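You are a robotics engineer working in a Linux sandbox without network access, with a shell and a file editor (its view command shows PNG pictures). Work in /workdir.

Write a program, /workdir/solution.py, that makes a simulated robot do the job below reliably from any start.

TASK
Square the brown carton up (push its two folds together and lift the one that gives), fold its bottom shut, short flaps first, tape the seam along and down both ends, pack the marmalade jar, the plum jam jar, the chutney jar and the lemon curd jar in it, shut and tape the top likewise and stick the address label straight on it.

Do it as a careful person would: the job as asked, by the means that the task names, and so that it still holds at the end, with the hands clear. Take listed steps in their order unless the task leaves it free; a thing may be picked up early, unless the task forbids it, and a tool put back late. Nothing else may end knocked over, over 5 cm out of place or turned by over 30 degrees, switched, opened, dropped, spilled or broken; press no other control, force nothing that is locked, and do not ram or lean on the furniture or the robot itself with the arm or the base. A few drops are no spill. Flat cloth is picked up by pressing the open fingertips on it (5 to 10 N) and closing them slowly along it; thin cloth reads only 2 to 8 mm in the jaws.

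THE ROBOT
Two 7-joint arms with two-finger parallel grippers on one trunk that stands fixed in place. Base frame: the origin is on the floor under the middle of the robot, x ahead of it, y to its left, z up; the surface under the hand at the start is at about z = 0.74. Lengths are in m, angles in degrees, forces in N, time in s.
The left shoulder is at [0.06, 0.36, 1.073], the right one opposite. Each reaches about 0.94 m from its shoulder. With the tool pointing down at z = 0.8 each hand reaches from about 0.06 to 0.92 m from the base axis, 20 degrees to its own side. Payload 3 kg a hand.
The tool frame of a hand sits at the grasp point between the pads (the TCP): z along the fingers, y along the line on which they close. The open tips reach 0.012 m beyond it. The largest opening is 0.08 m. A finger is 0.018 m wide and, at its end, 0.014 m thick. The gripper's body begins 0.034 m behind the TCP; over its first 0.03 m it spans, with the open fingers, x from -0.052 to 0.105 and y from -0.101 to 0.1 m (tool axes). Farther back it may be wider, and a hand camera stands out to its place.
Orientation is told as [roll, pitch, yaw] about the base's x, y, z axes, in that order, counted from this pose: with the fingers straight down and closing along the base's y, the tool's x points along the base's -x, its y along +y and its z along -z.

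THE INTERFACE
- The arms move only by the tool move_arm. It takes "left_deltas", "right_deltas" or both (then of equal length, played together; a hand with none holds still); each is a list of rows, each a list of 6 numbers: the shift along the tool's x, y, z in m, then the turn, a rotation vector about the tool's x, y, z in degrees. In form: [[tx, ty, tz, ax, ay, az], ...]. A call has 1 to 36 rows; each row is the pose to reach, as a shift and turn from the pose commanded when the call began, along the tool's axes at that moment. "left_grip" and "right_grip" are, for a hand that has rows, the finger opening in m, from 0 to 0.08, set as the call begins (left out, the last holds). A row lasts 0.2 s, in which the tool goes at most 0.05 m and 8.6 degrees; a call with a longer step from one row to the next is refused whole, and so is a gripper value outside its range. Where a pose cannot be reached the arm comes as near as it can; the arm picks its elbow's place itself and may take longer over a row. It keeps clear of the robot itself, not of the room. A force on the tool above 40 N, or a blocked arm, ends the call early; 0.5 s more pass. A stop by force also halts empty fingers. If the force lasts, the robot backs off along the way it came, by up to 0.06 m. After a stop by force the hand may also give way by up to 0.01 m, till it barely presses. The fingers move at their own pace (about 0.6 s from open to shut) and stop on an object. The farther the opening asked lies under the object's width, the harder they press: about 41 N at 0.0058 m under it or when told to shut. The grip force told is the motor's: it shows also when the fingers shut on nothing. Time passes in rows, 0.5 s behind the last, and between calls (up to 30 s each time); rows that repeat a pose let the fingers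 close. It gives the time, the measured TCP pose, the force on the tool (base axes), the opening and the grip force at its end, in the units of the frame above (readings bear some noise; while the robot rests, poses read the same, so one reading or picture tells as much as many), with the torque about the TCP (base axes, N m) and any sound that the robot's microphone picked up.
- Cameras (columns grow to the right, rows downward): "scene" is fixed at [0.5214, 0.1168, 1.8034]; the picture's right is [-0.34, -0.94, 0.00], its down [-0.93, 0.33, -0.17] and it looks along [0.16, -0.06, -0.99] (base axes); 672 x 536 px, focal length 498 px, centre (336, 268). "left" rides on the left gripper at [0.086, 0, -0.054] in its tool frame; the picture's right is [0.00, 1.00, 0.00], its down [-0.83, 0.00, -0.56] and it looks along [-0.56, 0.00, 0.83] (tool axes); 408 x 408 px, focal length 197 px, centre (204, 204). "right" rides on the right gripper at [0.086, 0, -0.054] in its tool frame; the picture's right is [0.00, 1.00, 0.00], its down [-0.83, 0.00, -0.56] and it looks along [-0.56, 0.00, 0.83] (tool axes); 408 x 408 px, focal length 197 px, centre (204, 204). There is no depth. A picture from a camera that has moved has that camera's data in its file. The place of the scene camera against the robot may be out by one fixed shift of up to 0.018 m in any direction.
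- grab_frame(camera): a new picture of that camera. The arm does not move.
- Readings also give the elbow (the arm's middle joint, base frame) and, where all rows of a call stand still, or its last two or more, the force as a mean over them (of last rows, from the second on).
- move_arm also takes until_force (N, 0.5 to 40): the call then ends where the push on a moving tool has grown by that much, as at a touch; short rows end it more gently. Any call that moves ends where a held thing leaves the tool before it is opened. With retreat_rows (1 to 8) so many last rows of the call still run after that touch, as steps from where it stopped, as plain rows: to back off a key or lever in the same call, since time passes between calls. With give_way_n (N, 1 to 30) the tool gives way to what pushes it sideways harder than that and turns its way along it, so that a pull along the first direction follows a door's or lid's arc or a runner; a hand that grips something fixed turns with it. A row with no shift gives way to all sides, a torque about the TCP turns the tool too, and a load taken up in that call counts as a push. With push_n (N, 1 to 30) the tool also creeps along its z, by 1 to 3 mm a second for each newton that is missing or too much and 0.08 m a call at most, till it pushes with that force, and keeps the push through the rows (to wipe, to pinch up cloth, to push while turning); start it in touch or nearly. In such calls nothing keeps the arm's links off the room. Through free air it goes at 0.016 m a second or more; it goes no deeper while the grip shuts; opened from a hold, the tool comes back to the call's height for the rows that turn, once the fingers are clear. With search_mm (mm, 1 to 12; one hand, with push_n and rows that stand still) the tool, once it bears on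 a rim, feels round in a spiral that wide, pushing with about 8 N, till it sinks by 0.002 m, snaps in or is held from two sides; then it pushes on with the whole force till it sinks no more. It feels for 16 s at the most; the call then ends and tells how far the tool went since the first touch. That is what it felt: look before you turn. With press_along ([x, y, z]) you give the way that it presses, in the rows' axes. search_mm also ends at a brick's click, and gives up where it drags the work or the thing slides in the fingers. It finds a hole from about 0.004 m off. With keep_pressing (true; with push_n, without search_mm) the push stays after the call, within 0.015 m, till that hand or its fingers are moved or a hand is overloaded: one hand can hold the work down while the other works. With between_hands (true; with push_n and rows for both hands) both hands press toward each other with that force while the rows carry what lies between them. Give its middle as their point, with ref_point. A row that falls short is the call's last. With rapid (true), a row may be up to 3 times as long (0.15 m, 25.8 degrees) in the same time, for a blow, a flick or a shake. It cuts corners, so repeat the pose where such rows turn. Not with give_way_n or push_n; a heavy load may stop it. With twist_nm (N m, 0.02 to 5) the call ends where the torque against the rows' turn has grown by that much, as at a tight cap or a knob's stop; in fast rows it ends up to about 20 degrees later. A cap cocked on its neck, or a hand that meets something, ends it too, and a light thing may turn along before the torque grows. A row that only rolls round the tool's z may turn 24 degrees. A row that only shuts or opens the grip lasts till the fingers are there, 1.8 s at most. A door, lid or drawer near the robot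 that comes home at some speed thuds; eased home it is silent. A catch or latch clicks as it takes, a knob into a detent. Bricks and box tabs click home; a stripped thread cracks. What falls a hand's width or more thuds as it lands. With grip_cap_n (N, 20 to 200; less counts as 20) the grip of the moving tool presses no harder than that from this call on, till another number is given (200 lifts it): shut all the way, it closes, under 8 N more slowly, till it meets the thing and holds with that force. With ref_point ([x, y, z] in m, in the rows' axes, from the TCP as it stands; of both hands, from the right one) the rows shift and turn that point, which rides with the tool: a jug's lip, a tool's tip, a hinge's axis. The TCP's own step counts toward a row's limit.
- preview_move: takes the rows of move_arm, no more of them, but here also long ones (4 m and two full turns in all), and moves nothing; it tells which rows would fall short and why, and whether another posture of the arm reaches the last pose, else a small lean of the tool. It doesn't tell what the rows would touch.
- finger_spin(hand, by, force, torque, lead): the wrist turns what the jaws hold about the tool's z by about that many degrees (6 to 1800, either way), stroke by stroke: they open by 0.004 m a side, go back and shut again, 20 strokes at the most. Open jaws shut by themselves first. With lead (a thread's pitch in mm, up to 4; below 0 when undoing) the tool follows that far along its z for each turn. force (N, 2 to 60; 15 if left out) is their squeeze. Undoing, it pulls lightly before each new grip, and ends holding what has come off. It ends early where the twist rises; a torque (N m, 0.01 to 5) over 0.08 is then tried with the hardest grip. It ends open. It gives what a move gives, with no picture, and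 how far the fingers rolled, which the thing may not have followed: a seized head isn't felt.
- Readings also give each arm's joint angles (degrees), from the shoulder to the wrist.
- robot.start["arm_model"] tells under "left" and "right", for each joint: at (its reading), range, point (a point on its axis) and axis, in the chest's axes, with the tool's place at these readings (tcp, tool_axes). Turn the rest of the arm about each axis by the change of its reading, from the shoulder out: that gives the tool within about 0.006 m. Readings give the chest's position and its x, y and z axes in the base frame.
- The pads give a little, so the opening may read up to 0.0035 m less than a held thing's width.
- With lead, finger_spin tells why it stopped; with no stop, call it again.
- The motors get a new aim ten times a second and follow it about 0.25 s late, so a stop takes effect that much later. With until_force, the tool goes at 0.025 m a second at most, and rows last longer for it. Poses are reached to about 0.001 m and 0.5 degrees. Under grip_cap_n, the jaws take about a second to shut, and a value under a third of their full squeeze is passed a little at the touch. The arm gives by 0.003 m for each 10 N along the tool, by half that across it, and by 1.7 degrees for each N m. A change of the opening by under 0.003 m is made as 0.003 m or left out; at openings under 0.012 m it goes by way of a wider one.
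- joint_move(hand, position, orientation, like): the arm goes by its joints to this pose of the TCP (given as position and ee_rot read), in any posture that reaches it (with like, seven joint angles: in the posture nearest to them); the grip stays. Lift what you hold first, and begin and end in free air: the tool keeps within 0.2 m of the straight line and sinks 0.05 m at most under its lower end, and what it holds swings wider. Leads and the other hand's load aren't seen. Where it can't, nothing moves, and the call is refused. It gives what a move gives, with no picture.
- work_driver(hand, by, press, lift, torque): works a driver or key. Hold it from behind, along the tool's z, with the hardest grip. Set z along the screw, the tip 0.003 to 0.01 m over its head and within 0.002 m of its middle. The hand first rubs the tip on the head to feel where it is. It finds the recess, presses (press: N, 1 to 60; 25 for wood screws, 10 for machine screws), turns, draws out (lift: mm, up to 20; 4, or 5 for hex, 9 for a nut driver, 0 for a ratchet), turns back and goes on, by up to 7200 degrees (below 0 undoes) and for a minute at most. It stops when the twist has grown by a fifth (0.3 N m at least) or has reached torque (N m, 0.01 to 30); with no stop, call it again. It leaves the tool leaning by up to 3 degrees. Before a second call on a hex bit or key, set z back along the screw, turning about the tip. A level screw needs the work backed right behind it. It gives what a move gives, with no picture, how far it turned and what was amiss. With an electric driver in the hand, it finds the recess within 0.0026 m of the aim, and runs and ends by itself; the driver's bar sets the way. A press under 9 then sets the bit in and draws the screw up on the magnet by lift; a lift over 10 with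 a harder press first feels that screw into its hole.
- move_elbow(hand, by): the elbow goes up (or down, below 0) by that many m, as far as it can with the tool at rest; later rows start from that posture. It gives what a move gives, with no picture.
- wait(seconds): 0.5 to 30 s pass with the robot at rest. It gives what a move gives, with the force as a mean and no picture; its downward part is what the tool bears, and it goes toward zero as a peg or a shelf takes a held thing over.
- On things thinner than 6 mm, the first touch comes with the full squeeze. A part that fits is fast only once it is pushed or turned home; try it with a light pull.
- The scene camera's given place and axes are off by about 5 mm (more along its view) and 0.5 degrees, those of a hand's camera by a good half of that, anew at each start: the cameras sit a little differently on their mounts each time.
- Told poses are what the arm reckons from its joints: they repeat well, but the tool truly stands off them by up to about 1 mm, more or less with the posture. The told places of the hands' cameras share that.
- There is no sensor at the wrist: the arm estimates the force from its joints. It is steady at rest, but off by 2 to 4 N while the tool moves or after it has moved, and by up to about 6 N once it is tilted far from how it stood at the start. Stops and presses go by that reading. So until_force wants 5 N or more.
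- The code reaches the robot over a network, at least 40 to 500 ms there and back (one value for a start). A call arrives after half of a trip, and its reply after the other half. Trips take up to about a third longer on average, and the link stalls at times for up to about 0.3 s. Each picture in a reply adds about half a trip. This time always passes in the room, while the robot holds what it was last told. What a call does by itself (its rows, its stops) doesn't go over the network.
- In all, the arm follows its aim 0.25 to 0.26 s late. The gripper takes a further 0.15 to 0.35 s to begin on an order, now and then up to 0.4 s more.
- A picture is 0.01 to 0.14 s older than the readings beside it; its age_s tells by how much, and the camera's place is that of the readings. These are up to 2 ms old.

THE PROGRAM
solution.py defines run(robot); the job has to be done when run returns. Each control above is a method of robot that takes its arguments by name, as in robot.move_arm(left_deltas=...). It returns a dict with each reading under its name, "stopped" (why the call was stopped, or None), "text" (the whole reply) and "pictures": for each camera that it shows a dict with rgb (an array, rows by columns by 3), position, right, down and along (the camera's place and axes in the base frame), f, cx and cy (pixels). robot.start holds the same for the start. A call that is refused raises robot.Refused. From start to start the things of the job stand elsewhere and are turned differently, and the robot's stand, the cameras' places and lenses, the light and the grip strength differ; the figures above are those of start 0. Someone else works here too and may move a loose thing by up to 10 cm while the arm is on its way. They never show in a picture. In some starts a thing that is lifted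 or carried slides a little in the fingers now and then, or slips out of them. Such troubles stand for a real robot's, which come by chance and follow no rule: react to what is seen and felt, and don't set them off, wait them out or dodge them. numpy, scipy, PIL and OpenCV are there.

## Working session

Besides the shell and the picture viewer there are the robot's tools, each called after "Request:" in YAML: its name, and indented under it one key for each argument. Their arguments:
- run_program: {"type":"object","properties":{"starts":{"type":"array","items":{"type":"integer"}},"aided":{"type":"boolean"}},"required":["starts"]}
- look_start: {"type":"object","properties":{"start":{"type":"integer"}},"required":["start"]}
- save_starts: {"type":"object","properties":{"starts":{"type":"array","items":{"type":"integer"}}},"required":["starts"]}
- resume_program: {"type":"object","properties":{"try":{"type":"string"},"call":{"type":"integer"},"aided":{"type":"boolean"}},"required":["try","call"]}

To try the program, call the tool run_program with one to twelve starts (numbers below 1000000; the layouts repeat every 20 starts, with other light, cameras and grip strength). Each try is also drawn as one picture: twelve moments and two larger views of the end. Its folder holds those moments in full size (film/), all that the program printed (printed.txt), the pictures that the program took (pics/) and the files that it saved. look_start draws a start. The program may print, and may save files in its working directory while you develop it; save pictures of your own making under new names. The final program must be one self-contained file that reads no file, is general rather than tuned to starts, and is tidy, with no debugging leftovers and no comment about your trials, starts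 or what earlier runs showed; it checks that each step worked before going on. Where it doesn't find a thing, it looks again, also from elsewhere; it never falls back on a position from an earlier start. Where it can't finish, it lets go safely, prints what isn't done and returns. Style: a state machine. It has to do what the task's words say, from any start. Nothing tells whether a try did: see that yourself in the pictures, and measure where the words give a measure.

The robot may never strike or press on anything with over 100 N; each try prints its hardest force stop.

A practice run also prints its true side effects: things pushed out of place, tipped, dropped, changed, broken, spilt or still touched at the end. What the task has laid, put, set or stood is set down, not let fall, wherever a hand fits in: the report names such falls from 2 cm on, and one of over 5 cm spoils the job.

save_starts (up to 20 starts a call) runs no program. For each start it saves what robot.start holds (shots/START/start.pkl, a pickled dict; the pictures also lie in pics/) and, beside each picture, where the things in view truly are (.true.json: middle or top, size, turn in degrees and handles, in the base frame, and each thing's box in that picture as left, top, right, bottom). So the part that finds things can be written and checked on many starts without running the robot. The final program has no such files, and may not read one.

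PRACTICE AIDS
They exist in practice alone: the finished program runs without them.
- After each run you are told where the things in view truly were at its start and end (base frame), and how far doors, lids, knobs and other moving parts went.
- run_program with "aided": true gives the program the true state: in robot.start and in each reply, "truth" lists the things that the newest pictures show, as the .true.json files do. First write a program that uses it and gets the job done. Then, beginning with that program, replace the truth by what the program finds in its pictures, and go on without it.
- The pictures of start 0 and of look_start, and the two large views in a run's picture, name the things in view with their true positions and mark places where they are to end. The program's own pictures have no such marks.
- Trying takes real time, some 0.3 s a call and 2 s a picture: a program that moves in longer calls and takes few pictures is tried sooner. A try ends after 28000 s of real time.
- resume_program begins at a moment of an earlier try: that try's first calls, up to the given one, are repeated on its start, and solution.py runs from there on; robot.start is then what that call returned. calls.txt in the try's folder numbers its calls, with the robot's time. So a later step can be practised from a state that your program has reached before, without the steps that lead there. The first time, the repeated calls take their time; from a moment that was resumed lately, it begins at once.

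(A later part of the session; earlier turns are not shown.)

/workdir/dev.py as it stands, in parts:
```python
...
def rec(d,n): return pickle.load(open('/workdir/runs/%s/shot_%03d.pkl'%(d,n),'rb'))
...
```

```bash
cd /workdir && sed -n 1,290p src/h_job.py
```

```text
# ---------------------------------------------------------------- the job

STATIONS = [(vec(.38, .2, 1.2), vec(.38, -.32, 1.2)), (vec(.55, .2, 1.15), vec(.55, -.32, 1.15)),
            (vec(.33, .1, 1.1), vec(.33, -.42, 1.1))]
STAGES = ('square the carton up', 'fold and tape its bottom', 'pack the jars', 'shut and tape its top', 'stick the label on')
MOST_TRIES = 9


class Job:
    """A state machine. Each state is a method that returns the next one's name.

    A state that moves the carton leaves guesses of how it may now lie or stand. The state 'inspect' looks,
    finds which came true and chooses from that what to do next, so a step that failed is done again.
    """

    def __init__(self, robot):
        self.robot = robot
        self.arms = Arms(robot)
        self.first_view = robot.start['pictures']['right'], self.arms.pose('right')
        self.cameras = {}
        self.room = self.carton = self.goal = None
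        self.guesses = []
        self.history = []
        self.stage = 0
        self.loads = {}
        self.has_label = False
        self.droop = USUAL_DROOP
        self.gun_home = None
        self.free_slots = list(SLOTS)

    def run(self):
        state = 'survey'
        while state != 'done':
            self.history.append((state, self.stage))
            if state != 'inspect' and self.tries(state) > MOST_TRIES or self.tries('recover') > MOST_TRIES:
                return self.give_up()
            try:
                state = getattr(self, state)()
            except (Setback, self.robot.Refused) as trouble:
                print(f'{state}: {trouble}')
                state = 'recover'
        print('The carton is packed, taped and labelled.')

    def tries(self, state):
        return self.history.count((state, self.stage))

    def expect(self, **changes):
        """Notes what the carton should come to; it may also stay as it is."""
        self.guesses = [replace(self.carton, **changes), self.carton]

    # ------------------------------------------------------------ looking

    def look(self, hand):
        shot, tool = self.robot.grab_frame(camera=hand)['pictures'][hand], self.arms.pose(hand)
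        if hand not in self.cameras:
            self.cameras[hand] = calibration(shot, tool)
        return Picture(shot, tool, self.arms.gap(hand), *self.cameras[hand])

    def overview(self, hand):
        """A picture of one side of the table, from another place after each setback."""
        station = STATIONS[self.tries('recover') % len(STATIONS)][HANDS.index(hand)]
        self.arms.travel(**{hand: (station, down())}, grips=(OPEN, OPEN))
        return self.look(hand)

    def home_in(self, hand, name, place, hover, find):
        """Hovers over a thing till it shows where it is expected, and gives that place."""
        for _ in range(4):
            self.arms.travel(**{hand: hover(place)}, grips=(OPEN, OPEN))
            seen = find(self.look(hand), place) or find(self.overview(hand), place)
            if not seen:
                break
            if seen.distance(place) < .012:
                return seen
            place = seen
        raise Setback(f'the {name} is not to be found')

    def survey(self):
        left, right = (self.overview(hand) for hand in HANDS)
        flat = max((locate([right], Carton(Place()).shape, Place(x, -.22, -90), .11, 180) for x in (.42, .64)),
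                   key=lambda found: found[1])
        gun = locate([right], GUN, Place(.55, -.52), .25, 60)
        tray = locate([left], TRAY, Place(.5, .15), .25, 45)
        label = locate([left], LABEL, Place(.68, .12), .22, 45)
        for name, (_, quality), least in (('carton', flat, .09), ('tape gun', gun, .25), ('tray', tray, .2), ('label', label, .18)):
            if quality < least:
                raise Setback(f'the {name} is not to be seen')
        edge = table_edge([left, right])
        leaflet, quality = locate([right, Picture(*self.first_view, OPEN, *self.cameras['right'])],
                                  LEAFLET, Place(.75, -.22), .2, 25)
        self.room = Room(edge, leaflet if quality > .2 else Place(edge + .44, flat[0].y), tray[0], label[0], gun[0], {})
        jars = find_jars([left], tray[0], .2, len(LID_TINT), [self.room.feeder])
        self.room.jars = name_jars(left, [place for place, _ in jars], list(LID_TINT))
        self.guesses = [Carton(flat[0])]
        return 'inspect'

    def find_carton(self, hands):
        """Looks at the carton from beyond its ends and takes the guess that came true. Gives the pictures."""
        height = max(guess.rim + .19 if guess.standing else TABLE + .33 for guess in self.guesses)
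        views = dict(zip(HANDS, end_views(self.guesses[0].place, height + .04 * (self.tries('recover') % 2))))
        views = {hand: views[hand] for hand in hands}
        for hand in views:
            if self.arms.winding(hand) > 90:
                self.arms.park(hand)
        self.arms.travel(**views, grips=(OPEN, OPEN))
        pictures = {hand: self.look(hand) for hand in views}
        for reach, swing in ((.03, 20), (.15, 60)):
            carton, quality = recognise(list(pictures.values()), self.guesses, reach, swing)
            if quality > .08:
                self.carton, self.guesses = carton, [carton]
                return pictures
        raise Setback('the carton is not to be seen')

    def inspect(self):
        """Sees how the carton is, and so what is to be done next."""
        pictures = self.find_carton([hand for hand in HANDS if hand not in self.loads])
        if not self.carton.standing:
            return self.next_while_lying()
        if self.carton.sealed and self.free_slots:
            return self.next_while_packing(list(pictures.values()))
        return self.next_while_shutting(pictures) if self.stage < 4 else self.next_while_labelling(pictures)

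    def at_site(self, work, state):
        """The state, or first a shove to a place that suits it better."""
        shoves = [done for done, _ in self.history[-6:] if done == 'shove']
        self.goal = self.room.better_site(self.carton, work) if len(shoves) < 3 else None
        return 'shove' if self.goal else state

    def next_while_lying(self):
        if self.carton.skew > 15:
            return 'stand' if self.carton.skew > 45 else 'square'
        at_best = replace(self.carton, place=self.room.site(self.carton, at_flat_site))
        if self.room.strain(at_best, at_flat_site) > 12 and not self.gun_home:
            return 'make_room'
        return self.at_site(at_flat_site, 'square')

    def next_while_packing(self, pictures):
        carton, self.stage = self.carton, 2
        if max(carton.flaps[:2]) > -45:
            return 'spread_long'
        if max(carton.flaps[2:]) > -45:
            return 'spread_short'
        self.free_slots = [slot for slot in SLOTS if locate(pictures, JAR, carton.place.shifted(*slot), .01, 0)[1] < .2]
        return 'pack' if self.free_slots else 'inspect'

    def next_while_shutting(self, pictures):
        carton = self.carton
        self.stage = max(self.stage, 3 if carton.sealed else 1)
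        if carton.tape:
            doubted = pictures if self.tries('lay_tape') < 5 else {}
            bare = [side for hand, side in zip(HANDS, SIDES)
                    if side not in carton.tape or hand in doubted and not taped(pictures[hand], carton, side)]
            if bare:
                self.carton = replace(carton, tape=tuple(side for side in SIDES if side not in bare))
                return self.at_site(at_tape_site, 'hold_down') if 1 in bare else 'turn_round'
        if self.loads:
            return 'return_gun'
        if len(carton.tape) == 2:
            if self.gun_home and self.tries('tidy_gun') < 2:
                return 'tidy_gun'
            return self.next_while_labelling(pictures) if carton.sealed else self.at_site(at_tumble_site, 'tumble')
        long, short = carton.flaps[:2], carton.flaps[2:]
        if max(long) < 15 and np.mean(short) < (48 if carton.sealed else 80) and self.tries('fold_short') < 3:
            return 'fold_short'
        return 'shut_top' if carton.sealed else 'fold_long' if min(long) < 33 else 'hold_down'

    def next_while_labelling(self, pictures):
        self.stage = 4
        spot = label_spot(self.carton)
        place, quality = locate(list(pictures.values()), label_shape(self.carton.rim + .002), spot, .03, 25)
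        if quality < .2:
            return self.at_site(at_label_site, 'take_label')
        if abs(place.yaw - spot.yaw) > 5:
            print('The label is not straight.')
        self.arms.park(*HANDS)
        return 'done'

    # ------------------------------------------------------------ turning the carton

    def shove(self, half_turn=False):
        """Slides the carton to the goal with an open hand on it. Circling lets it turn with the hand."""
        arms, start, goal = self.arms, self.carton.place, self.goal
        swing = 1.04 * (goal.yaw + 180 * half_turn - start.yaw)
        laps = max(2, round(abs(swing) / 25))
        top = .014 + (self.carton.rim if self.carton.standing else TABLE + 2 * CARD + WIDTH * sind(self.carton.skew))
        beyond = max(overreach('left', (end.at(z=top), down())) for end in (start, goal))
        far = beyond > (.05 if not self.carton.standing else 0) and not (self.loads or half_turn)
        hand, other, yaw = ('right', 'left', 60) if far else ('left', 'right', -90)
        off_middle = 0 if far or self.carton.standing else -beyond

        def pose(share, z):
            radius = .014 * min(1, 1.5 * laps * share, 1.5 * laps * (1 - share))
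            return (start.toward(goal, share).at(off_middle, z=z) + radius * heading(360 * laps * share),
                    down(yaw + swing * (share - .5)))
        self.expect(place=goal, tape=tuple(-side if half_turn else side for side in self.carton.tape))
        arms.travel(**{hand: pose(0, top + .12), other: None if self.loads else PARKED[other]}, grips=(OPEN, OPEN))
        arms.go(hand, pose(0, top + .02))
        arms.go(hand, pose(0, top + .005), step=.006)
        arms.touch(hand, -UP, .015, step=.002)
        arms.press(hand, 12)
        arms.press(hand, 12, *(pose(share, arms.aim[hand][0][2]) for share in np.linspace(0, 1, 9 * laps + 1)[1:]))
        arms.let_up(hand, .08)
        return 'inspect'

    def turn_round(self):
        self.goal = self.room.site(self.carton, at_tape_site)
        return self.shove(half_turn=True)

    def square(self):
        """Pushes the folds together, lifting the right one, and folds the tube over so that it stays open."""
        arms, carton = self.arms, self.carton
        place = carton.place
        arms.travel(*beside_folds(carton, -.008, .15, .15), (0, 0))
        seen = fit_carton([self.look(hand) for hand in HANDS], carton, .12, 30)
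        if seen.place.distance(place) > .01 or abs(seen.place.yaw - place.yaw) > 4:
            self.guesses = [seen, carton]
            return 'inspect'
        goal = self.room.site(replace(carton, skew=60), at_lying_site)
        self.expect(place=goal, skew=60)
        arms.both(beside_folds(carton, -.008, .025, .03))
        arms.both(beside_folds(carton, -.008, .003, .009), step=.008)
        arms.both(beside_folds(carton, .005, .003, .009), beside_folds(carton, .005, .006, .028),
                  beside_folds(carton, .009, .006, .028), step=.004)
        opening = [on_folds(place.toward(goal, np.interp(skew, [50, 120], [0, 1])), skew,
                            np.interp(skew, [8, 25, 60, 76, 120], [1, 2, 4, 8, 28]),
                            np.interp(skew, [8, 20, 40, 80], [.018, .012, .008, .004]))
                   for skew in (*range(10, 20, 2), *range(20, 35, 3), *range(36, 121, 4)) if skew > carton.skew + 3]
        easing = [on_folds(goal, skew, np.interp(skew, [55, 76, 120], [1, 6, 28]), 0) for skew in range(116, 54, -4)]
        arms.both(*opening, *easing, step=.02, twist=6)
        loose = [moved(pose, side * goal.u * .02) for side, pose in zip(SIDES, easing[-1])]
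        arms.both(raised(loose, .02), [above(loose[0], .24), above(loose[1], .14)])
        return 'inspect'

    def stand(self):
        """Tips the lying carton up by its upper flap, so that its open end points up."""
        arms, carton = self.arms, self.carton
        goal = self.room.site(replace(carton, standing=True), at_bench)
        self.expect(place=goal, standing=True)
        arms.travel(above(before_tipping(carton), .14), PARKED['right'], (OPEN, OPEN))
        with suppress(OutOfReach):
            arms.go('left', before_tipping(carton))
        arms.go('left', tipping(carton, goal, 0), step=.02)
        if not .001 < arms.grip('left', 0, rows=5) < .01:
            raise Setback('the flap is not between the fingers')
        arms.go('left', *(tipping(carton, goal, angle) for angle in np.linspace(0, 90, 19)[1:]))
        arms.grip('left', .04)
        arms.go('left', backed(arms.aim['left'], .1))
        arms.park('left')
        return 'inspect'

    def tumble(self):
        """Rolls the taped carton onto its side between the fingertips."""
        arms, start = self.arms, self.carton.place
        lying = Carton(start, sealed=True, skew=90)
        goal = self.room.site(lying, at_lying_site)
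        self.guesses = [replace(lying, place=goal), self.carton]
        arms.travel(*[(start.at(side * .22, z=self.carton.rim + .14), down(start.yaw + 90)) for side in SIDES], (0, 0))
        arms.both(tumbling(start, 0, .05, .06), tumbling(start, 0, .015))
        arms.both(tumbling(start, 0, -.004), step=.005)
        arms.both(*(tumbling(start.toward(goal, angle / 90), angle, -.004, .01) for angle in range(0, 91, 10)), step=.02)
        arms.both(tumbling(goal, 90, -.004), tumbling(goal, 90, .015), step=.005)
        arms.both(tumbling(goal, 90, .04, .14))
        arms.park(*HANDS)
        return 'inspect'

    # ------------------------------------------------------------ flaps

    def fold(self, poses, start, end, opening=lambda angle: 0):
        """Brings both hands down outside two flaps, folds them in and lets them go."""
        outside = poses(self.carton, start, .025)
        self.arms.travel(*raised(outside, .12), [opening(start)] * 2)
        self.arms.both(outside)
        for grip, angles in groupby(sweep(start, end), opening):
            self.arms.both(*(poses(self.carton, angle) for angle in angles), grip=grip, step=.015)
        self.arms.both(*(poses(self.carton, angle) for angle in sweep(end, 30, 20)), step=.025)
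        self.arms.both(raised(poses(self.carton, 30), .11))
        return 'inspect'

    def fold_short(self):
        """Folds the short flaps in as far as there is room, since they spring back."""
        end, rest = (120, 54) if self.carton.sealed else (168, 98)
        self.expect(skew=90, flaps=(*self.carton.flaps[:2], rest, rest))
        return self.fold(folding_short, min(self.carton.flaps[2:]), end, short_opening)

    def fold_long(self):
        self.expect(flaps=(47, 47, 98, 98))
        return self.fold(folding_long, min(self.carton.flaps[:2]), 92)

    def spread(self, long):
```

```bash
cd /workdir && sed -n 290,560p src/h_job.py; cat mk.py spy.py an.py dev.py tr.sh
```

```text
    def spread(self, long):
        """Bends two flaps outward, out of the way of the hand with a jar."""
        arms, flaps = self.arms, self.carton.flaps
        self.expect(flaps=(-69, -69, *flaps[2:]) if long else (*flaps[:2], -69, -69))
        start = max(0, *(flaps[:2] if long else flaps[2:])) + 8
        arms.travel(*raised(spreading(self.carton, long, start), .08), (0, 0))
        arms.both(*(spreading(self.carton, long, angle) for angle in sweep(start, -135)), step=.015)
        arms.both(spreading(self.carton, long, -100), raised(spreading(self.carton, long, -80), .12), step=.025)
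        return 'inspect'

    def spread_long(self):
        return self.spread(True)

    def spread_short(self):
        return self.spread(False)

    def shut_top(self):
        """Folds the top's long flaps over the short ones, and ends with the left hand holding both down."""
        arms, carton = self.arms, self.carton
        near, far = carton.flaps[:2]

        def poses(angle, gap=0.):
            return folding_long(carton, angle, gap, .045)
        self.carton = replace(carton, flaps=(24, 24, 90, 90))
        self.guesses = [self.carton, carton]
        arms.travel(above(poses(near, .02)[0], .12), holding_short(carton, .12), (0, OPEN))
        if near < 15:
            arms.both((poses(near, .02)[0], holding_short(carton, .07)))
            arms.go('right', holding_short(carton, -.017), step=.015)
        else:
            arms.go('left', poses(near, .02)[0])
        arms.go('left', *(poses(angle)[0] for angle in sweep(near, 45)), step=.02)
        arms.go('right', holding_short(carton, .1), step=.025)
        arms.go('right', above(poses(far, .02)[1], .09), poses(far, .02)[1], grip=0)
        arms.go('right', *(poses(angle)[1] for angle in sweep(far, 45)), step=.02)
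        arms.both(*(poses(angle) for angle in sweep(52, 88)), step=.015)
        arms.press('right', 12)
        arms.go('left', poses(60)[0], poses(30)[0], above(poses(15)[0], .05), step=.025)
        arms.go('left', above(straddling_near(carton, 10), .06), straddling_near(carton, 10), grip=STRADDLE)
        arms.go('left', *(straddling_near(carton, angle) for angle in sweep(20, 86)), step=.015)
        arms.press('left', 18, keep_pressing=True)
        arms.let_up('right', .03)
        arms.go('right', moved(arms.aim['right'], .12 * (UP + carton.place.u)))
        return 'take_gun'

    def hold_down(self):
        """Presses both long flaps shut with the left hand and keeps them so."""
        arms, carton = self.arms, self.carton
        arms.travel(straddling(carton, .12), None if self.loads else PARKED['right'], (.07, None))
        arms.go('left', straddling(carton, .065))
        arms.go('left', straddling(carton, .025), step=.012)
        arms.go('left', straddling(carton, .002), step=.006, grip=.05)
        arms.press('left', 18, keep_pressing=True)
        return 'lay_tape' if self.loads else 'take_gun'

    # ------------------------------------------------------------ tape

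    def take_gun(self):
        """Lifts the gun in a light grip, so that it droops till its handle rests against the hand."""
        arms = self.arms

        def find(picture, near):
            found = (locate([picture], GUN, near, reach, swing) for reach, swing in ((.03, 12), (.3, 180)))
            return next((place for place, quality in found if quality > .25), None)
        place = self.home_in('right', 'tape gun', self.room.gun, lambda gun: above(gun_at_rest(gun), .14), find)
        self.room.gun, self.gun_home = place, self.gun_home or place
        arms.go('right', above(gun_at_rest(place), .03), grip=.06)
        arms.go('right', gun_at_rest(place), step=.015)
        if not .017 < arms.grip('right', 0, rows=6, grip_cap_n=20) < .028:
            raise Setback('the handle is not between the fingers')
        self.droop = USUAL_DROOP
        self.loads['right'] = gun_at_rest(self.gun_home)
        arms.go('right', *[above(gun_at_rest(place), .11)] * 3, step=.02)
        arms.go('right', above(gun_at_rest(place), .3), grip=0, grip_cap_n=200)
        return 'lay_tape'

    def held_carton(self):
        """The carton as the left camera sees it from close by, while that hand holds it shut."""
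        shut, picture = replace(self.carton, flaps=(90, 90, 90, 90)), self.look('left')
        score, place = candidates([picture], shut.shape, shut.place, .024, 6, .0015, BROAD)[0]
        if score < .26 * agreement([picture], shut.shape, place)[1]:
            raise Setback('the carton is not under the left hand')
        return replace(self.carton, place=place) if place.distance(shut.place) > .005 else self.carton

    def lay_tape(self):
        """Rolls tape from just left of the seam's middle to the right end, and down that end."""
        arms = self.arms
        carton = self.carton = self.held_carton()

        def roller(u, z, pitch):
            return taping(carton, u, z, pitch, self.droop)
        arms.go('right', roller(.25, .1, 55), roller(.1, .07, 55))
        self.centre_gun()
        arms.go('right', roller(-.02, .028, 55), step=.007)
        if not arms.touch('right', -UP, .028):
            raise Setback('the roller does not meet the top')
        self.expect(flaps=(90, 90, 90, 90), tape=tuple({*carton.tape, 1}))
        z = (arms.aim['right'][0] - roller(0, 0, 55)[0])[2] - .0025
        arms.go('right', roller(-.02, z, 55), roller(-.02, z, 55), roller(.097, z, 55), step=.008)
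        arms.go('right', roller(.105, .03, 50), roller(.136, .02, 25), roller(.136, -.002, 12), step=.012, twist=6)
        if not arms.touch('right', -carton.place.u, .034):
            raise Setback('the roller does not meet the end wall')
        u = (arms.aim['right'][0] - roller(0, 0, 12)[0]) @ carton.place.u - .0045
        arms.go('right', roller(u, -.002, 12), roller(u, -.002, 12), roller(u, -.05, 12), step=.005)
        arms.go('right', roller(.14, -.05, 12), roller(.22, -.02, 35), roller(.28, .06, 55), step=.025, twist=6)
        arms.let_up('left', .08)
        return 'inspect'

    def centre_gun(self):
        """Brings the roller over the seam. The left camera sees from its tape how far the gun has drooped."""
        place = self.carton.place
        for _ in range(6):
            self.arms.go('right', taping(self.carton, -.02, .04, 55, self.droop))
            face = [place.at(-.032, 0, self.carton.rim + z) for z in np.arange(.034, .06, .002)]
            offset, clearness = band(self.look('left'), 'tape', face, place.w, TAPE_WIDTH)
            if clearness > .5 and abs(offset) < .004:
                return
            error = math.degrees(offset / (GUN_ROLLER - GUN_HANDLE)[0]) if clearness > .5 else 11
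            self.droop = (self.droop - error + 8) % 52 - 8
        raise Setback('the gun does not come over the seam')

    def tidy_gun(self):
        """Brings a gun that has slipped out of the hand back to its place."""
        self.take_gun()
        return 'return_gun'

    def make_room(self):
        """Sets the gun a little aside for a while, because the flat carton is hemmed in."""
        self.take_gun()
        self.room.gun = replace(self.gun_home, y=self.gun_home.y - .05)
        self.loads['right'] = gun_at_rest(self.room.gun)
        self.put_back('right')
        return 'inspect'

    def return_gun(self):
        self.put_back('right')
        self.room.gun, self.gun_home = self.gun_home, None
        return 'inspect'

    def put_back(self, hand):
        """Sets what a hand holds down where it was taken from."""
        arms, pose = self.arms, self.loads[hand]
        arms.travel(**{hand: above(pose, .27)})
        arms.go(hand, above(pose, .11))
        arms.go(hand, above(pose, .01), step=.012)
        arms.touch(hand, -UP, .013, step=.002)
        arms.grip(hand, .06)
        del self.loads[hand]
        arms.go(hand, above(pose, .2))
        arms.park(hand)

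    # ------------------------------------------------------------ jars

    def pack(self):
        """Takes the next jar by its lid and lowers it into a free slot till the hand meets the rim."""
        arms, carton, jars = self.arms, self.carton, self.room.jars
        if not jars:
            raise Setback('a jar is missing from the carton')
        name, axes = next(iter(jars)), down(carton.place.yaw + 90)
        taboo = [self.room.feeder, Block(carton.place, LENGTH / 2, WIDTH / 2, 1)]

        def find(picture, near):
            found = find_jars([picture], near, .02, 1, taboo)
            if found[0][1] < .25:
                others = [Block(place, .02, .02, 1) for other, place in jars.items() if other != name]
                found = find_jars([picture], near, .25, 1, taboo + others)
            return found[0][0] if found[0][1] > .25 else None
        arms.travel((jars[name].at(z=1), axes), PARKED['right'])
        jars[name] = self.home_in('left', name + ' jar', jars[name], lambda jar: (jar.at(z=.91), axes), find)
        pick = jars[name].at(z=JAR_TOP - .003), axes
        arms.go('left', above(pick, .035), grip=.068)
        arms.go('left', pick, step=.015)
        if not .041 < arms.grip('left', 0) < .052:
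            raise Setback('the jar is not between the fingers')
        self.loads['left'] = pick
        slot = carton.place.at(*self.free_slots[0], carton.rim), axes
        arms.go('left', above(pick, .05), above(pick, .16), step=.03)
        arms.go('left', above(slot, .115), above(slot, .02))
        arms.go('left', above(slot, -.026), step=.012)
        arms.touch('left', -UP, .01, step=.002)
        arms.grip('left', .056)
        del self.loads['left'], jars[name]
        arms.go('left', above(slot, .12))
        return 'inspect'

    # ------------------------------------------------------------ label

    def take_label(self):
        """Pinches the label's free end and peels it off the feeder."""
        arms = self.arms

        def find(picture, near):
            place, quality = locate([picture], LABEL, near, .12, 30)
            return place if quality > .18 else None
        arms.park(*HANDS)
        label = self.room.label = self.home_in('left', 'label', self.room.label,
                                               lambda place: (place.at(-.03, z=.98), down(place.yaw)), find)
        pinch = backed(pinching(label.at(.018 - LABEL_LENGTH / 2, z=LABEL_HEIGHT + .008), label.yaw), .012)
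        arms.go('left', above(backed(pinch, .06), .1), above(backed(pinch, .04), -.008), grip=.04)
        arms.go('left', above(pinch, -.008), pinch, step=.012)
        arms.grip('left', 0)
        arms.go('left', above(backed(pinch, .03), .02), step=.008)
        arms.go('left', above(backed(pinch, .06), .08), pinching(label.at(-.1, z=1.03), label.yaw, 20), step=.02)
        if not 0 < arms.gap('left') < .002:
            raise Setback('the label is not between the fingers')
        self.has_label = True
        return 'stick_label'

    def stick_label(self):
        """Lays the label from its far end on, which the right hand pins while the left one lets go."""
        self.find_carton(['right'])
        arms, carton = self.arms, self.carton
        u = carton.place.u
        arms.travel(lowering_label(carton, .18), dabbing(carton, .13, 0, .1), (None, 0))
        arms.go('left', lowering_label(carton, .12))
        self.has_label = False
        arms.go('left', lowering_label(carton, .088), step=.015)
        arms.go('left', *(lowering_label(carton, height) for height in (.07, .05, .03)), step=.006)
        self.dab(.04, 0)
        arms.grip('left', .012, rows=3)
        arms.go('left', moved(arms.aim['left'], UP * .008 - u * .02), moved(arms.aim['left'], UP * .03 - u * .05), step=.006)
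        arms.go('left', moved(arms.aim['left'], UP * .12 - u * .08))
        for spot in ((0, 0), (-.04, -.018), (-.04, .018)):
            arms.go('right', above(arms.aim['right'], .015))
            self.dab(*spot)
        arms.go('right', above(arms.aim['right'], .1))
        return 'inspect'

    def dab(self, u, w):
        self.arms.go('right', dabbing(self.carton, u, w, .015), step=.03)
        if not self.arms.touch('right', -UP, .025):
            raise Setback('the fingers do not meet the top')

    # ------------------------------------------------------------ trouble

    def recover(self):
        """Frees the hands, so that a fresh look can tell how to go on."""
        arms = self.arms
        arms.accept(*HANDS)
        self.loads = {hand: pose for hand, pose in self.loads.items() if arms.gap(hand) > .012}
        self.has_label &= arms.gap('left') > 0
        for hand in reversed(HANDS):
            with suppress(OutOfReach):
                if hand not in self.loads and not (hand == 'left' and self.has_label):
                    arms.grip(hand, min(OPEN, arms.gap(hand) + .012), rows=2)
                    arms.go(hand, backed(arms.aim[hand], .03), step=.01)
            with suppress(OutOfReach):
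                arms.go(hand, above(arms.aim[hand], max(.02, 1.06 - arms.aim[hand][0][2])), step=.03)
        for hand in list(self.loads):
            self.put_back(hand)
        arms.park(*HANDS)
        return 'stick_label' if self.has_label else 'inspect' if self.guesses else 'survey'

    def give_up(self):
        with suppress(Setback, self.robot.Refused):
            self.recover()
            if self.has_label:
                self.arms.go('left', pinching(self.room.label.at(-.1, z=LABEL_HEIGHT + .09), self.room.label.yaw))
                self.arms.grip('left', OPEN)
                self.arms.park('left')
        print('Not done:', ', '.join(STAGES[self.stage:]))


def run(robot):
    Job(robot).run()
import sys
from dev import *
solution('def run(robot): _drive(robot%s)\n'%(''.join(','+a for a in sys.argv[1:])))


# ==== development harness (not part of the program)
import pickle as _pk, traceback as _tb, time as _time
def _true(T):
    """what the truth list says of the carton"""
    o={}
    for k in('bottom','top'):
        P=[T.get('brown carton %s %s flap'%(s,k)) for s in('front','back','left','right')]
        for a,b in((0,1),(2,3)):
            if P[a] and P[b] and 'pivot' in P[a]:
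                o.setdefault(k+'_c',np.round((np.array(P[a]['pivot'])+P[b]['pivot'])/2,4).tolist())
        for p in P[:2]:
            if p and 'axis' in p: o['yaw']=round(wrap(math.degrees(math.atan2(p['axis'][1],p['axis'][0]))+90,180)-90,1)
        o[k]=[p and round(p['now']) for p in P]
    for n,s in(('left wall',0),('right wall',0),('back wall',1)):
        if 'brown carton '+n in T: v=T['brown carton '+n]['now']; o['skew']=round(180-v if s else v)
    return o
class _Spy:
    def __init__(s,r,n=0):
        s.r=r; s.start=r.start; s.Refused=r.Refused; s.log=[]; s.last=r.start; s.T={}; s.tag=''; s.n=n; s.out=open('trace.txt','w',buffering=1)
    def say(s,*a): print(*a,file=s.out)
    def __getattr__(s,k):
        f=getattr(s.r,k)
        def g(**a):
            try: x=f(**a)
            except s.r.Refused as e: s.say('  REFUSED',k,e); raise
            s.n+=1
            if k!='preview_move' and k!='grab_frame':
                s.last=x; s.T={}
                hs=[h for h in('left','right') if h+'_deltas' in a or a.get('hand')==h]
                s.say('   %d t%.1f %s'%(s.n,x['t'],k[0]),*['%s %s F%s g%.4f q%s'%(h[0].upper(),np.round(x[h+'_position'],3).tolist(),x[h+'_ft_force'],x[h+'_finger_gap'],[round(q) for q in x[h+'_joint angles']]) for h in hs],
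                      *[l for l in x['text'].split('\n') if 'heard' in l or 'out of reach' in l],('STOP '+x['stopped'][:200]) if x['stopped'] else '')
            if k=='grab_frame':
                T={t['name']:t for t in x.get('truth') or []}; s.T.update(T); h=a['camera']
                s.log.append(dict(cam=h,t=s.last['t'],truth=T,tag=s.tag,n=s.n,shot=dict(x['pictures'][h]),reading={q:v for q,v in s.last.items() if q.startswith(('left_','right_'))},
                                  guesses=[(g.place.x,g.place.y,g.place.yaw,g.standing,g.sealed,g.skew,g.flaps,g.tape) for g in s.job.guesses]))
                _pk.dump(s.log[-1],open('shot_%03d.pkl'%s.n,'wb'))
            return x
        return g
def _plain(v):
    if isinstance(v,Carton): return ('Carton',[_plain(getattr(v,k)) for k in('place','standing','sealed','skew','flaps','tape')])
    if isinstance(v,Place): return ('Place',[v.x,v.y,v.yaw])
    if isinstance(v,Room): return ('Room',[_plain(getattr(v,k)) for k in('edge','leaflet','tray','label','gun','jars')])
    if isinstance(v,dict): return ('dict',{k:_plain(x) for k,x in v.items()})
    if isinstance(v,list): return ('list',[_plain(x) for x in v])
    return ('raw',v)
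def _rich(p):
    k,v=p
    if k=='Place': return Place(*v)
    if k in('Carton','Room'): return globals()[k](*map(_rich,v))
    if k=='dict': return {a:_rich(x) for a,x in v.items()}
    return [_rich(x) for x in v] if k=='list' else v
def _show(c): return '(%.4f %.4f %.1f) %s%s skew %.0f flaps %s'%(c.place.x,c.place.y,c.place.yaw,'standing' if c.standing else 'lying',' sealed' if c.sealed else '',c.skew,np.round(c.flaps).astype(int).tolist()+['T']*bool(c.tape)+list(c.tape))
class _Halt(Exception): pass
def _drive(robot,resume=None,until=None,setbacks=3):
    snap=resume and _pk.load(open('/workdir/runs/%s/state_%03d.pkl'%resume,'rb'))
    spy=_Spy(robot,resume[1] if resume else 0)
    if snap: spy.start=dict(snap['reading'],pictures={'right':None}); spy.last=snap['reading']
    job=spy.job=Job(spy)
    if snap:
        vars(job).update(_rich(snap['job'])); job.arms.aim=snap['aim']; job.history.pop()
        first=[snap['state']]; real=job.survey
        job.survey=lambda:first.pop() if first else real()
    G=globals()
    def logged(name,show):
        f=G[name]
        def g(*a,**k):
            t=_time.time(); r=f(*a,**k); spy.say('  .',name,show(r,*a),'%.1fs'%(_time.time()-t)); return r
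        G[name]=g
    logged('recognise',lambda r,*a:'%s q%.3f\n       true %s'%(_show(r[0]),r[1],_true(spy.T)))
    logged('locate',lambda r,*a:'(%.4f %.4f %.1f) q%.2f'%(r[0].x,r[0].y,r[0].yaw,r[1]))
    logged('band',lambda r,*a:np.round(r,4)); logged('taped',lambda r,*a:(a[2],r))
    depth=[0]; _hc=job.held_carton
    def hc(): r=_hc(); spy.say('  . held',_show(r),_true(spy.T).get('top_c')); return r
    job.held_carton=hc
    def watch(name):
        f=getattr(job,name)
        def g(*a,**kw):
            if not depth[0]:
                spy.tag=name; spy.say('== %s call %d t%.0f'%(name,spy.n,spy.last['t']))
                _pk.dump(dict(state=name,aim=job.arms.aim,reading={k:v for k,v in job.arms.reading.items() if k not in('pictures','truth')},
                              job=_plain({k:v for k,v in vars(job).items() if k not in('robot','arms','first_view') and not callable(v)})),open('state_%03d.pkl'%spy.n,'wb'))
                if until and until(name,job) or name=='recover' and sum(h[0]=='recover' for h in job.history)>setbacks: raise _Halt(name)
            depth[0]+=1
            try: return f(*a,**kw)
            except Setback as e: spy.say('  SETBACK',e); raise
            finally: depth[0]-=1
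        setattr(job,name,g)
    for name in 'survey inspect shove turn_round square stand tumble fold_short fold_long spread_long spread_short shut_top hold_down take_gun lay_tape tidy_gun make_room return_gun pack take_label stick_label recover'.split():
        if not(snap and name=='survey'): watch(name)
    try: job.run()
    except _Halt as e: print('halted at',e,'call',spy.n)
    except Exception: spy.say(_tb.format_exc()); print(_tb.format_exc()[-600:])
    print(' '.join(h[0] for h in job.history if h[0]!='inspect'))
"""anomalies in the traces of some runs"""
import sys,glob,re,math
for d in sorted(sum([glob.glob('/workdir/runs/%s*'%a) for a in sys.argv[1:]],[]),key=lambda d:(d.split('/')[-1][:3],int(d.split('start')[1]))):
    try: L=open(d+'/trace.txt').read().split('\n')
    except: continue
    out=[]; st=''; call=0; locs=[]; qs=[]; gaps=[]
    for i,l in enumerate(L):
        m=re.match(r'== (\w+) call (\d+)',l)
        if m: st,call=m[1],int(m[2]); locs=[]
        if 'SETBACK' in l or 'REFUSED' in l or 'Error' in l: out.append('%s@%d %s'%(st,call,re.sub(r' \(the readings.*|; the commanded.*','',l.strip())[8:110]))
        if 'thud' in l or 'crack' in l: out.append('%s@%d %s'%(st,call,re.search('heard.{0,25}',l)[0]))
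        m=re.match(r'  \. locate \((\S+) (\S+) (\S+)\) q(\S+)',l)
        if m and st in('take_gun','tidy_gun','make_room','pack','take_label'):
            locs.append(l.split('locate')[1].strip())
            if len(locs)==2: out.append('%s@%d relook %s'%(st,call,locs))
        m=re.match(r'  \. recognise \((\S+) (\S+) (\S+)\).* q(\S+)',l)
        if m:
            qs.append(float(m[4])); t=L[i+1]
            y=re.search(r"'yaw': (\S+?),",t); c=re.search(r"_c': \[(\S+), (\S+), (\S+)\]",t)
            if y and c and 'standing' in l and float(m[4])>.08:
                e=math.hypot(float(c[1])-float(m[1]),float(c[2])-float(m[2])); a=(float(y[1])-float(m[3])+90)%180-90
                if e>.006 or abs(a)>2.5: out.append('%s@%d fit off %.3f %.1f'%(st,call,e,a))
        if 'taped' in l and 'False' in l: out.append('%s@%d %s'%(st,call,l.strip()))
    print(d.split('/')[-1],'minq %.2f'%min(qs or [0]),*out,sep='\n   ' if out else ' ')
import glob,pickle,json,sys,numpy as np,cv2
from PIL import Image
def build():
    src=''.join(open(f).read() for f in sorted(glob.glob('/workdir/src/*.py'))); open('/workdir/job.py','w').write(src)
build()
sys.path.insert(0,'/workdir')
from job import *
CAM=vec(.086,0,-.054); CAX=np.array([[0,1,0],[-.8268,0,-.5625],[-.5625,0,.8268]])
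def shot(name):
    d=json.load(open(name+'.json')); d['rgb']=np.array(Image.open(name+'.png').convert('RGB')); return d
def toolof(s):
    R=np.array([s['right'],s['down'],s['along']]).T@CAX; return vec(*s['position'])-R@CAM,R
def things(n):
    T={}
    for f in sorted(glob.glob('/workdir/shots/%d/pics/*.true.json'%n)):
        for t in json.load(open(f))['things']: T[t['name']]=t
    return T
def pic(name,gap=.08,cal=None,gains=None):
    s=shot(name); c=shot(cal) if cal else s; m=mount_error(c)
    if gains is None:
        p=Picture(c,toolof(c),.08,m,1); X,Y=np.meshgrid(np.arange(.56,.75,.01),np.arange(-.6,.5,.01)); P=np.stack([X,Y,0*X+TABLE],-1)
        gains=WOOD/np.median(p.sample(p.rgb,P)[p.sample(p.clear,P)>.9],0)
    return Picture(s,toolof(s),gap,m,gains)
def sheet(ims,n=4,out='/workdir/v/a.png'):
    ims=[np.uint8(np.clip(i if i.ndim==3 else np.dstack([i*255]*3),0,255)) for i in ims]
    while len(ims)%n: ims.append(0*ims[0])
    Image.fromarray(np.vstack([np.hstack(ims[i:i+n]) for i in range(0,len(ims),n)])).save(out)
def solution(tail):
    open('/workdir/solution.py','w').write(open('/workdir/job.py').read()+open('/workdir/spy.py').read()+tail)
def records(d):
    L=pickle.load(open(d+'/log.pkl','rb')); fs=[f[:-5] for f in sorted(glob.glob(d+'/pics/*.json'),key=lambda f:int(f.split('/')[-1].split('_')[0])) if not f.split('/')[-1].startswith('000') and not f.endswith('.true.json')]
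    for e,f in zip(L,fs): e['file']=f
    return L
def rec(d,n): return pickle.load(open('/workdir/runs/%s/shot_%03d.pkl'%(d,n),'rb'))
def cams(d):
    for f in sorted(glob.glob('/workdir/runs/%s/state_*.pkl'%d))[::-1]:
        return {h:v[1] for h,v in pickle.load(open(f,'rb'))['job'][1]['cameras'][1].items()}
def P(d,n):
    e=rec(d,n); h=e['cam']; r=e['reading']
    tool=vec(*r[h+'_position']),Rotation.from_euler('xyz',r[h+'_ee_rot'],degrees=True).as_matrix()@DOWNWARD
    return Picture(e['shot'],tool,r[h+'_finger_gap'],*cams(d)[h])
def G(d,n): return [Carton(Place(*g[:3]),*g[3:]) for g in rec(d,n)['guesses']]
def draw(p,c,scale=1):
    im=cv2.resize(np.uint8(np.clip(p.rgb,0,255)),None,fx=scale,fy=scale,interpolation=cv2.INTER_CUBIC).copy()
    if c is None: return im
    sh,pl=(c.shape,c.place) if isinstance(c,Carton) else c
    ax,o=turn(UP,pl.yaw),pl.at(z=0); m=sh.seen_from((p.eye-o)@ax); x,y=p.project(o+m[:,:3]@ax.T)
    for a,b in zip(x,y):
        if abs(a)<999 and abs(b)<999: cv2.circle(im,(int((a+.5)*scale),int((b+.5)*scale)),1,(0,0,255),-1)
    return im
#!/bin/bash
# tr.sh dir from [to] : compact trace between calls
awk -v a=$2 -v b=${3:-9999} '/^==/{n=$4} /^   [0-9]/{n=$1} n>=a&&n<=b' runs/$1/trace.txt | sed 's/STOP stopped in row/STOP row/; s/: the force on the tool changed.*/ touch/; s/, /,/g; s/  */ /g' | cut -c1-${W:-170}
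```

```bash
cd /workdir && grep -n "^== " runs/065_start16/trace.txt | tail -22; grep -h -A9 "== take_label" runs/06[45]*/trace.txt | grep -E "^   [0-9]+ t" | awk '{print}' | sed 's/, /,/g' | cut -c1-120 | tail -50
```

```text
393:== inspect call 303 t737
398:== shove call 305 t741
406:== inspect call 312 t757
411:== hold_down call 314 t759
417:== lay_tape call 319 t768
430:== inspect call 331 t795
435:== return_gun call 333 t796
443:== inspect call 340 t814
450:== take_label call 343 t816
459:== recover call 350 t835
467:== inspect call 357 t848
472:== take_label call 360 t852
481:== recover call 367 t865
489:== inspect call 374 t874
494:== take_label call 377 t878
503:== recover call 384 t891
511:== inspect call 391 t901
516:== take_label call 394 t905
525:== recover call 401 t919
533:== inspect call 408 t929
538:== take_label call 411 t933
547:== recover call 418 t946
   424 t937.0 m L [0.493,0.002,0.835] F[-0.6,0.9,13.8] g0.0015 q[36,24,10,130,-107,41,55] 
   425 t938.9 m L [0.467,0.0,0.869] F[-3.7,-0.4,1.1] g0.0004 q[36,17,11,135,-101,40,51] 
   330 t703.3 m L [0.45,0.15,1.1] F[1.2,-0.7,-1.0] g0.0799 q[-35,-37,55,134,31,72,3] R [0.484,-0.55,1.099] F[1.7,1.0,0.3
   331 t705.7 j L [0.45,0.15,1.101] F[-0.1,0.4,0.1] g0.0799 q[24,-20,4,135,1,65,27] 
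   332 t707.3 m L [0.516,0.105,0.979] F[0.3,-0.1,0.2] g0.0799 q[25,3,5,130,0,48,22] 
   334 t711.4 m L [0.469,0.111,0.848] F[-0.2,-0.1,-1.1] g0.0400 q[22,12,11,146,-138,32,68] 
   335 t713.0 m L [0.499,0.108,0.83] F[1.4,1.5,-0.4] g0.0400 q[21,18,11,140,-140,32,68] 
   336 t714.9 m L [0.503,0.107,0.836] F[3.1,2.7,10.6] g0.0006 q[21,17,11,140,-140,33,68] 
   337 t716.7 m L [0.476,0.111,0.869] F[0.5,0.8,-1.2] g0.0004 q[21,9,11,145,-135,29,64] 
   338 t719.4 m L [0.448,0.114,1.029] F[-0.1,0.4,-0.7] g0.0004 q[45,-19,-12,151,-24,32,-45] 
   321 t710.8 m L [0.45,0.15,1.1] F[0.5,-1.8,-0.9] g0.0801 q[-18,-27,42,134,19,67,13] R [0.484,-0.551,1.099] F[-1.0,1.9,
   322 t712.8 j L [0.45,0.15,1.1] F[1.0,-0.1,-1.1] g0.0801 q[24,-19,4,135,2,65,27] 
   323 t714.6 m L [0.582,0.111,0.98] F[-0.4,-0.7,-1.1] g0.0801 q[23,11,3,118,0,50,14] 
   325 t718.8 m L [0.537,0.121,0.848] F[2.7,-0.1,-1.4] g0.0399 q[23,18,4,135,-151,25,72] 
   326 t720.4 m L [0.566,0.115,0.831] F[0.1,-0.6,-1.5] g0.0399 q[24,24,2,128,-152,24,73] 
   327 t722.2 m L [0.568,0.114,0.835] F[3.6,1.6,5.1] g0.0003 q[24,23,2,129,-153,24,73] 
   328 t724.0 m L [0.544,0.12,0.87] F[2.9,0.2,-1.7] g0.0003 q[25,16,1,134,-149,22,70] 
   329 t727.0 m L [0.514,0.126,1.03] F[1.9,-0.6,-2.1] g0.0003 q[42,-11,-15,143,-17,29,-62] 
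   327 t809.4 m L [0.45,0.15,1.1] F[0.3,-0.4,-0.8] g0.0798 q[-21,-28,44,134,21,68,12] R [0.48,-0.549,1.1] F[0.6,0.2,-0.9
   328 t811.9 j L [0.45,0.15,1.1] F[0.5,0.7,-0.9] g0.0798 q[24,-20,4,135,1,64,27] 
   329 t814.0 m L [0.62,0.038,0.979] F[-0.5,0.4,-0.6] g0.0798 q[25,22,5,102,-2,56,26] 
   331 t819.1 m L [0.576,0.048,0.849] F[-0.3,1.5,0.1] g0.0398 q[34,26,-3,123,-128,24,59] 
   332 t821.0 m L [0.606,0.044,0.83] F[-0.2,1.4,-0.5] g0.0398 q[32,31,-2,116,-129,22,58] 
   333 t823.1 m L [0.609,0.044,0.836] F[4.0,1.2,10.5] g0.0006 q[32,31,-2,116,-130,23,59] 
   334 t825.3 m L [0.583,0.046,0.869] F[0.5,1.2,0.9] g0.0003 q[34,24,-3,122,-125,22,54] 
   335 t828.4 m L [0.555,0.05,1.03] F[0.3,1.3,-1.1] g0.0003 q[30,2,4,128,-16,33,-51] 
   350 t800.1 m L [0.45,0.15,1.1] F[1.9,0.0,-1.4] g0.0802 q[-35,-36,54,134,30,72,4] R [0.48,-0.549,1.1] F[-1.3,-0.8,1.6]
   351 t802.7 j L [0.45,0.15,1.1] F[0.7,0.8,-0.4] g0.0802 q[24,-20,4,135,1,64,27] 
   352 t804.6 m L [0.569,0.042,0.981] F[1.2,0.4,-1.0] g0.0802 q[25,14,7,113,-2,52,46] 
   354 t809.1 m L [0.521,0.033,0.849] F[1.0,2.3,-0.4] g0.0399 q[36,22,5,130,-100,40,52] 
   355 t810.8 m L [0.551,0.04,0.831] F[1.4,1.7,-2.3] g0.0399 q[35,27,4,125,-103,38,53] 
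   356 t812.9 m L [0.553,0.04,0.836] F[3.7,3.0,7.7] g0.0004 q[35,26,4,125,-103,39,53] 
   357 t814.8 m L [0.529,0.035,0.87] F[2.3,2.3,-3.1] g0.0004 q[35,20,5,130,-98,39,49] 
   358 t817.5 m L [0.5,0.029,1.03] F[2.1,1.7,-1.2] g0.0004 q[32,-2,8,131,-24,41,-21] 
   296 t645.9 m L [0.45,0.151,1.1] F[-0.1,-1.6,-1.0] g0.0800 q[-36,-37,55,133,31,73,3] R [0.484,-0.552,1.099] F[-0.7,1.2
   297 t648.4 j L [0.45,0.15,1.1] F[1.3,-1.0,-1.1] g0.0800 q[24,-20,4,135,1,64,27] 
   298 t649.8 m L [0.575,0.139,0.98] F[0.1,-0.4,-0.2] g0.0800 q[21,8,2,122,0,50,33] 
   300 t654.0 m L [0.529,0.132,0.849] F[-1.0,-1.5,-0.3] g0.0400 q[25,17,5,138,-119,35,60] 
   301 t655.6 m L [0.559,0.138,0.83] F[-1.7,-2.5,-1.6] g0.0400 q[23,22,4,133,-122,34,61] 
   302 t657.4 m L [0.562,0.137,0.836] F[0.5,-0.5,11.0] g0.0004 q[24,22,4,133,-122,34,61] 
   303 t659.2 m L [0.536,0.134,0.869] F[-1.2,-1.2,-2.0] g0.0004 q[24,14,4,138,-117,32,56] 
   304 t661.8 m L [0.508,0.129,1.03] F[-0.4,-1.2,-1.2] g0.0004 q[31,-10,-2,142,-23,35,-34] 
   320 t754.5 m L [0.449,0.15,1.1] F[-1.2,-0.5,-2.0] g0.0800 q[-16,-26,40,135,18,67,14] R [0.485,-0.551,1.099] F[-0.3,0.
   321 t756.6 j L [0.45,0.15,1.1] F[-2.5,-1.2,0.1] g0.0800 q[24,-19,3,135,2,64,27] 
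   322 t758.1 m L [0.499,0.057,0.98] F[-2.1,0.6,-0.7] g0.0800 q[26,4,8,128,-1,48,39] 
   324 t762.8 m L [0.45,0.054,0.848] F[-2.7,-0.9,-2.1] g0.0400 q[30,15,14,142,-112,41,60] 
   325 t764.5 m L [0.482,0.056,0.83] F[-3.1,-1.1,-2.0] g0.0400 q[28,20,13,138,-115,40,60] 
   326 t766.5 m L [0.48,0.055,0.837] F[-6.5,0.6,13.9] g0.0003 q[28,19,13,138,-115,41,60] 
   327 t768.4 m L [0.459,0.054,0.869] F[-1.9,-1.2,-2.8] g0.0003 q[29,12,14,142,-109,39,56] 
   328 t771.2 m L [0.429,0.051,1.03] F[-1.0,-0.8,-3.5] g0.0003 q[38,-14,4,145,-22,37,-27] 
```

```bash
cd /workdir && W=200 ./tr.sh 065_start16 343 366; W=200 ./tr.sh 065_start16 411 430; grep -h "label" runs/065_start16/*.txt | head -12 | cut -c1-400; python3 - <<'E'
from dev import *
import glob
for d,n in (('065_start16',346),('065_start4',None)):
    if n is None: continue
    T=rec(d,n)['truth']
    for k,t in T.items():
        if 'label' in k: print(k,t)
E
```

```text
== take_label call 343 t816
 344 t822.4 m L [0.449,0.15,1.1] F[0.3,-3.6,0.1] g0.0798 q[-25,-30,48,134,23,69,9] R [0.485,-0.549,1.097] F[0.4,0.0,0.7] g0.0802 q[-3,-16,-19,131,-6,65,-19] 
 345 t824.8 j L [0.45,0.15,1.1] F[1.1,-2.0,2.0] g0.0798 q[24,-20,4,135,2,64,27] 
 346 t826.8 m L [0.509,-0.001,0.98] F[0.0,-0.5,0.9] g0.0798 q[29,11,10,119,-3,51,34] 
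 . locate (0.5404 -0.0050 -7.0) q0.53 0.2s
 348 t831.8 m L [0.463,0.005,0.848] F[0.0,-1.9,0.2] g0.0399 q[34,19,11,136,-119,35,57] 
 349 t833.6 m L [0.493,0.002,0.83] F[-0.5,0.0,0.5] g0.0399 q[35,24,8,130,-121,34,58] 
 350 t835.2 m L [0.496,0.001,0.836] F[0.1,-0.1,3.8] g0.0004 q[35,23,8,131,-122,35,59] STOP row 2 (left hand): the force on the tool passed its limit at 48 N (the readings are from after the stop); the
 SETBACK stopped in row 2 (left hand): the force on the tool passed its limit at 48 N (the readings are from after the stop); the commanded pose is now the measured one
== recover call 350 t835
 351 t836.4 m R [0.485,-0.549,1.097] F[-0.8,0.5,-0.2] g0.0802 q[-3,-16,-19,131,-6,65,-19] 
 352 t837.8 m R [0.485,-0.549,1.128] F[0.3,0.1,-1.2] g0.0802 q[-3,-17,-19,128,-6,69,-19] 
 353 t838.9 m R [0.485,-0.549,1.148] F[1.4,-0.7,-0.6] g0.0802 q[-3,-18,-19,125,-6,72,-19] 
 354 t840.4 m L [0.496,0.001,0.835] F[0.0,-0.7,1.7] g0.0122 q[35,23,8,130,-122,34,58] 
 355 t841.8 m L [0.473,0.004,0.854] F[-0.2,-0.7,1.8] g0.0122 q[36,18,9,135,-119,35,57] 
 356 t844.0 m L [0.475,0.004,1.06] F[0.0,-3.4,2.3] g0.0122 q[34,-9,8,140,-80,26,14] 
 357 t847.6 m L [0.452,0.15,1.1] F[-0.3,-2.9,1.6] g0.0122 q[34,-19,-6,134,-2,65,30] R [0.48,-0.55,1.1] F[0.3,1.5,0.7] g0.0802 q[-3,-17,-19,132,-6,65,-19] 
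== inspect call 357 t848
 358 t851.6 m L [0.529,-0.144,1.072] F[-0.2,-3.2,0.7] g0.0802 q[43,26,6,82,-2,72,-70] R [0.413,-0.355,1.073] F[0.9,-0.3,0.3] g0.0802 q[14,-36,-12,152,-8,64,-54] 
 . recognise (0.4698 -0.2490 -118.9) standing sealed skew 90 flaps [90,90,90,90,'T',1,-1] q0.209
 true {'bottom': [None,None,90,None],'top_c': [0.471,-0.249,0.843],'yaw': -118.6,'top': [90,90,90,90],'skew': 89} 0.5s
 . locate (0.5231 -0.2801 -118.9) q0.05 0.0s
== take_label call 360 t852
 361 t857.6 m L [0.452,0.15,1.1] F[1.3,-0.8,0.5] g0.0802 q[35,-19,-6,134,-2,65,30] R [0.48,-0.55,1.1] F[-1.0,-0.4,0.9] g0.0802 q[-4,-17,-19,132,-6,65,-20] 
 362 t859.6 m L [0.512,-0.002,0.978] F[-1.4,-1.4,1.9] g0.0802 q[39,11,0,118,0,51,32] 
 . locate (0.5630 -0.0540 3.0) q0.22 0.3s
 364 t861.6 m L [0.534,-0.056,0.979] F[-0.4,-1.4,0.9] g0.0802 q[42,20,0,106,0,55,44] 
 . locate (0.5944 -0.0920 7.2) q0.16 0.3s
 366 t864.7 m L [0.553,0.2,1.149] F[0.1,-3.2,0.6] g0.0802 q[28,-8,-9,116,-1,72,19] 
 . locate (0.5610 -0.0266 -7.0) q0.17 0.3s
 SETBACK the label is not to be found
== take_label call 411 t933
 412 t939.2 m L [0.449,0.151,1.1] F[-1.3,-2.7,0.2] g0.0802 q[45,-20,-15,135,-6,65,33] R [0.48,-0.55,1.1] F[1.3,2.1,1.0] g0.0802 q[-5,-17,-18,132,-6,65,-20] 
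 413 t941.2 m L [0.51,0.001,0.979] F[-1.1,0.3,0.5] g0.0802 q[49,11,-10,119,2,51,30] 
 . locate (0.5636 -0.0554 4.2) q0.21 0.3s
 415 t943.0 m L [0.533,-0.056,0.978] F[-1.5,-1.1,1.1] g0.0802 q[50,20,-10,106,4,55,43] 
 . locate (0.5662 0.0112 -6.5) q0.17 0.3s
 417 t946.2 m L [0.549,0.202,1.149] F[-0.6,-2.3,1.0] g0.0802 q[37,-9,-18,116,-3,72,20] 
 . locate (0.5612 -0.0264 -6.2) q0.17 0.3s
 SETBACK the label is not to be found
== recover call 418 t946
take_label: stopped in row 2 (left hand): the force on the tool passed its limit at 48 N (the readings are from after the stop); the commanded pose is now the measured one
take_label: the label is not to be found
take_label: the label is not to be found
take_label: the label is not to be found
take_label: the label is not to be found
survey shove shove square stand fold_short fold_long hold_down take_gun lay_tape turn_round hold_down lay_tape return_gun shove tumble stand spread_long spread_short recover pack pack pack pack fold_short shut_top take_gun lay_tape turn_round shove hold_down lay_tape return_gun take_label recover take_label recover take_label recover take_label recover take_label recover
== take_label call 343 t816
== take_label call 360 t852
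  SETBACK the label is not to be found
== take_label call 377 t878
  SETBACK the label is not to be found
== take_label call 394 t905Traceback (most recent call last):
  File "<stdin>", line 5, in <module>
  File "/workdir/dev.py", line 34, in rec
    def rec(d,n): return pickle.load(open('/workdir/runs/%s/shot_%03d.pkl'%(d,n),'rb'))
                                     ~~~~^^^^^^^^^^^^^^^^^^^^^^^^^^^^^^^^^^^^^^^^^^^^^
FileNotFoundError: [Errno 2] No such file or directory: '/workdir/runs/065_start16/shot_346.pkl'
```

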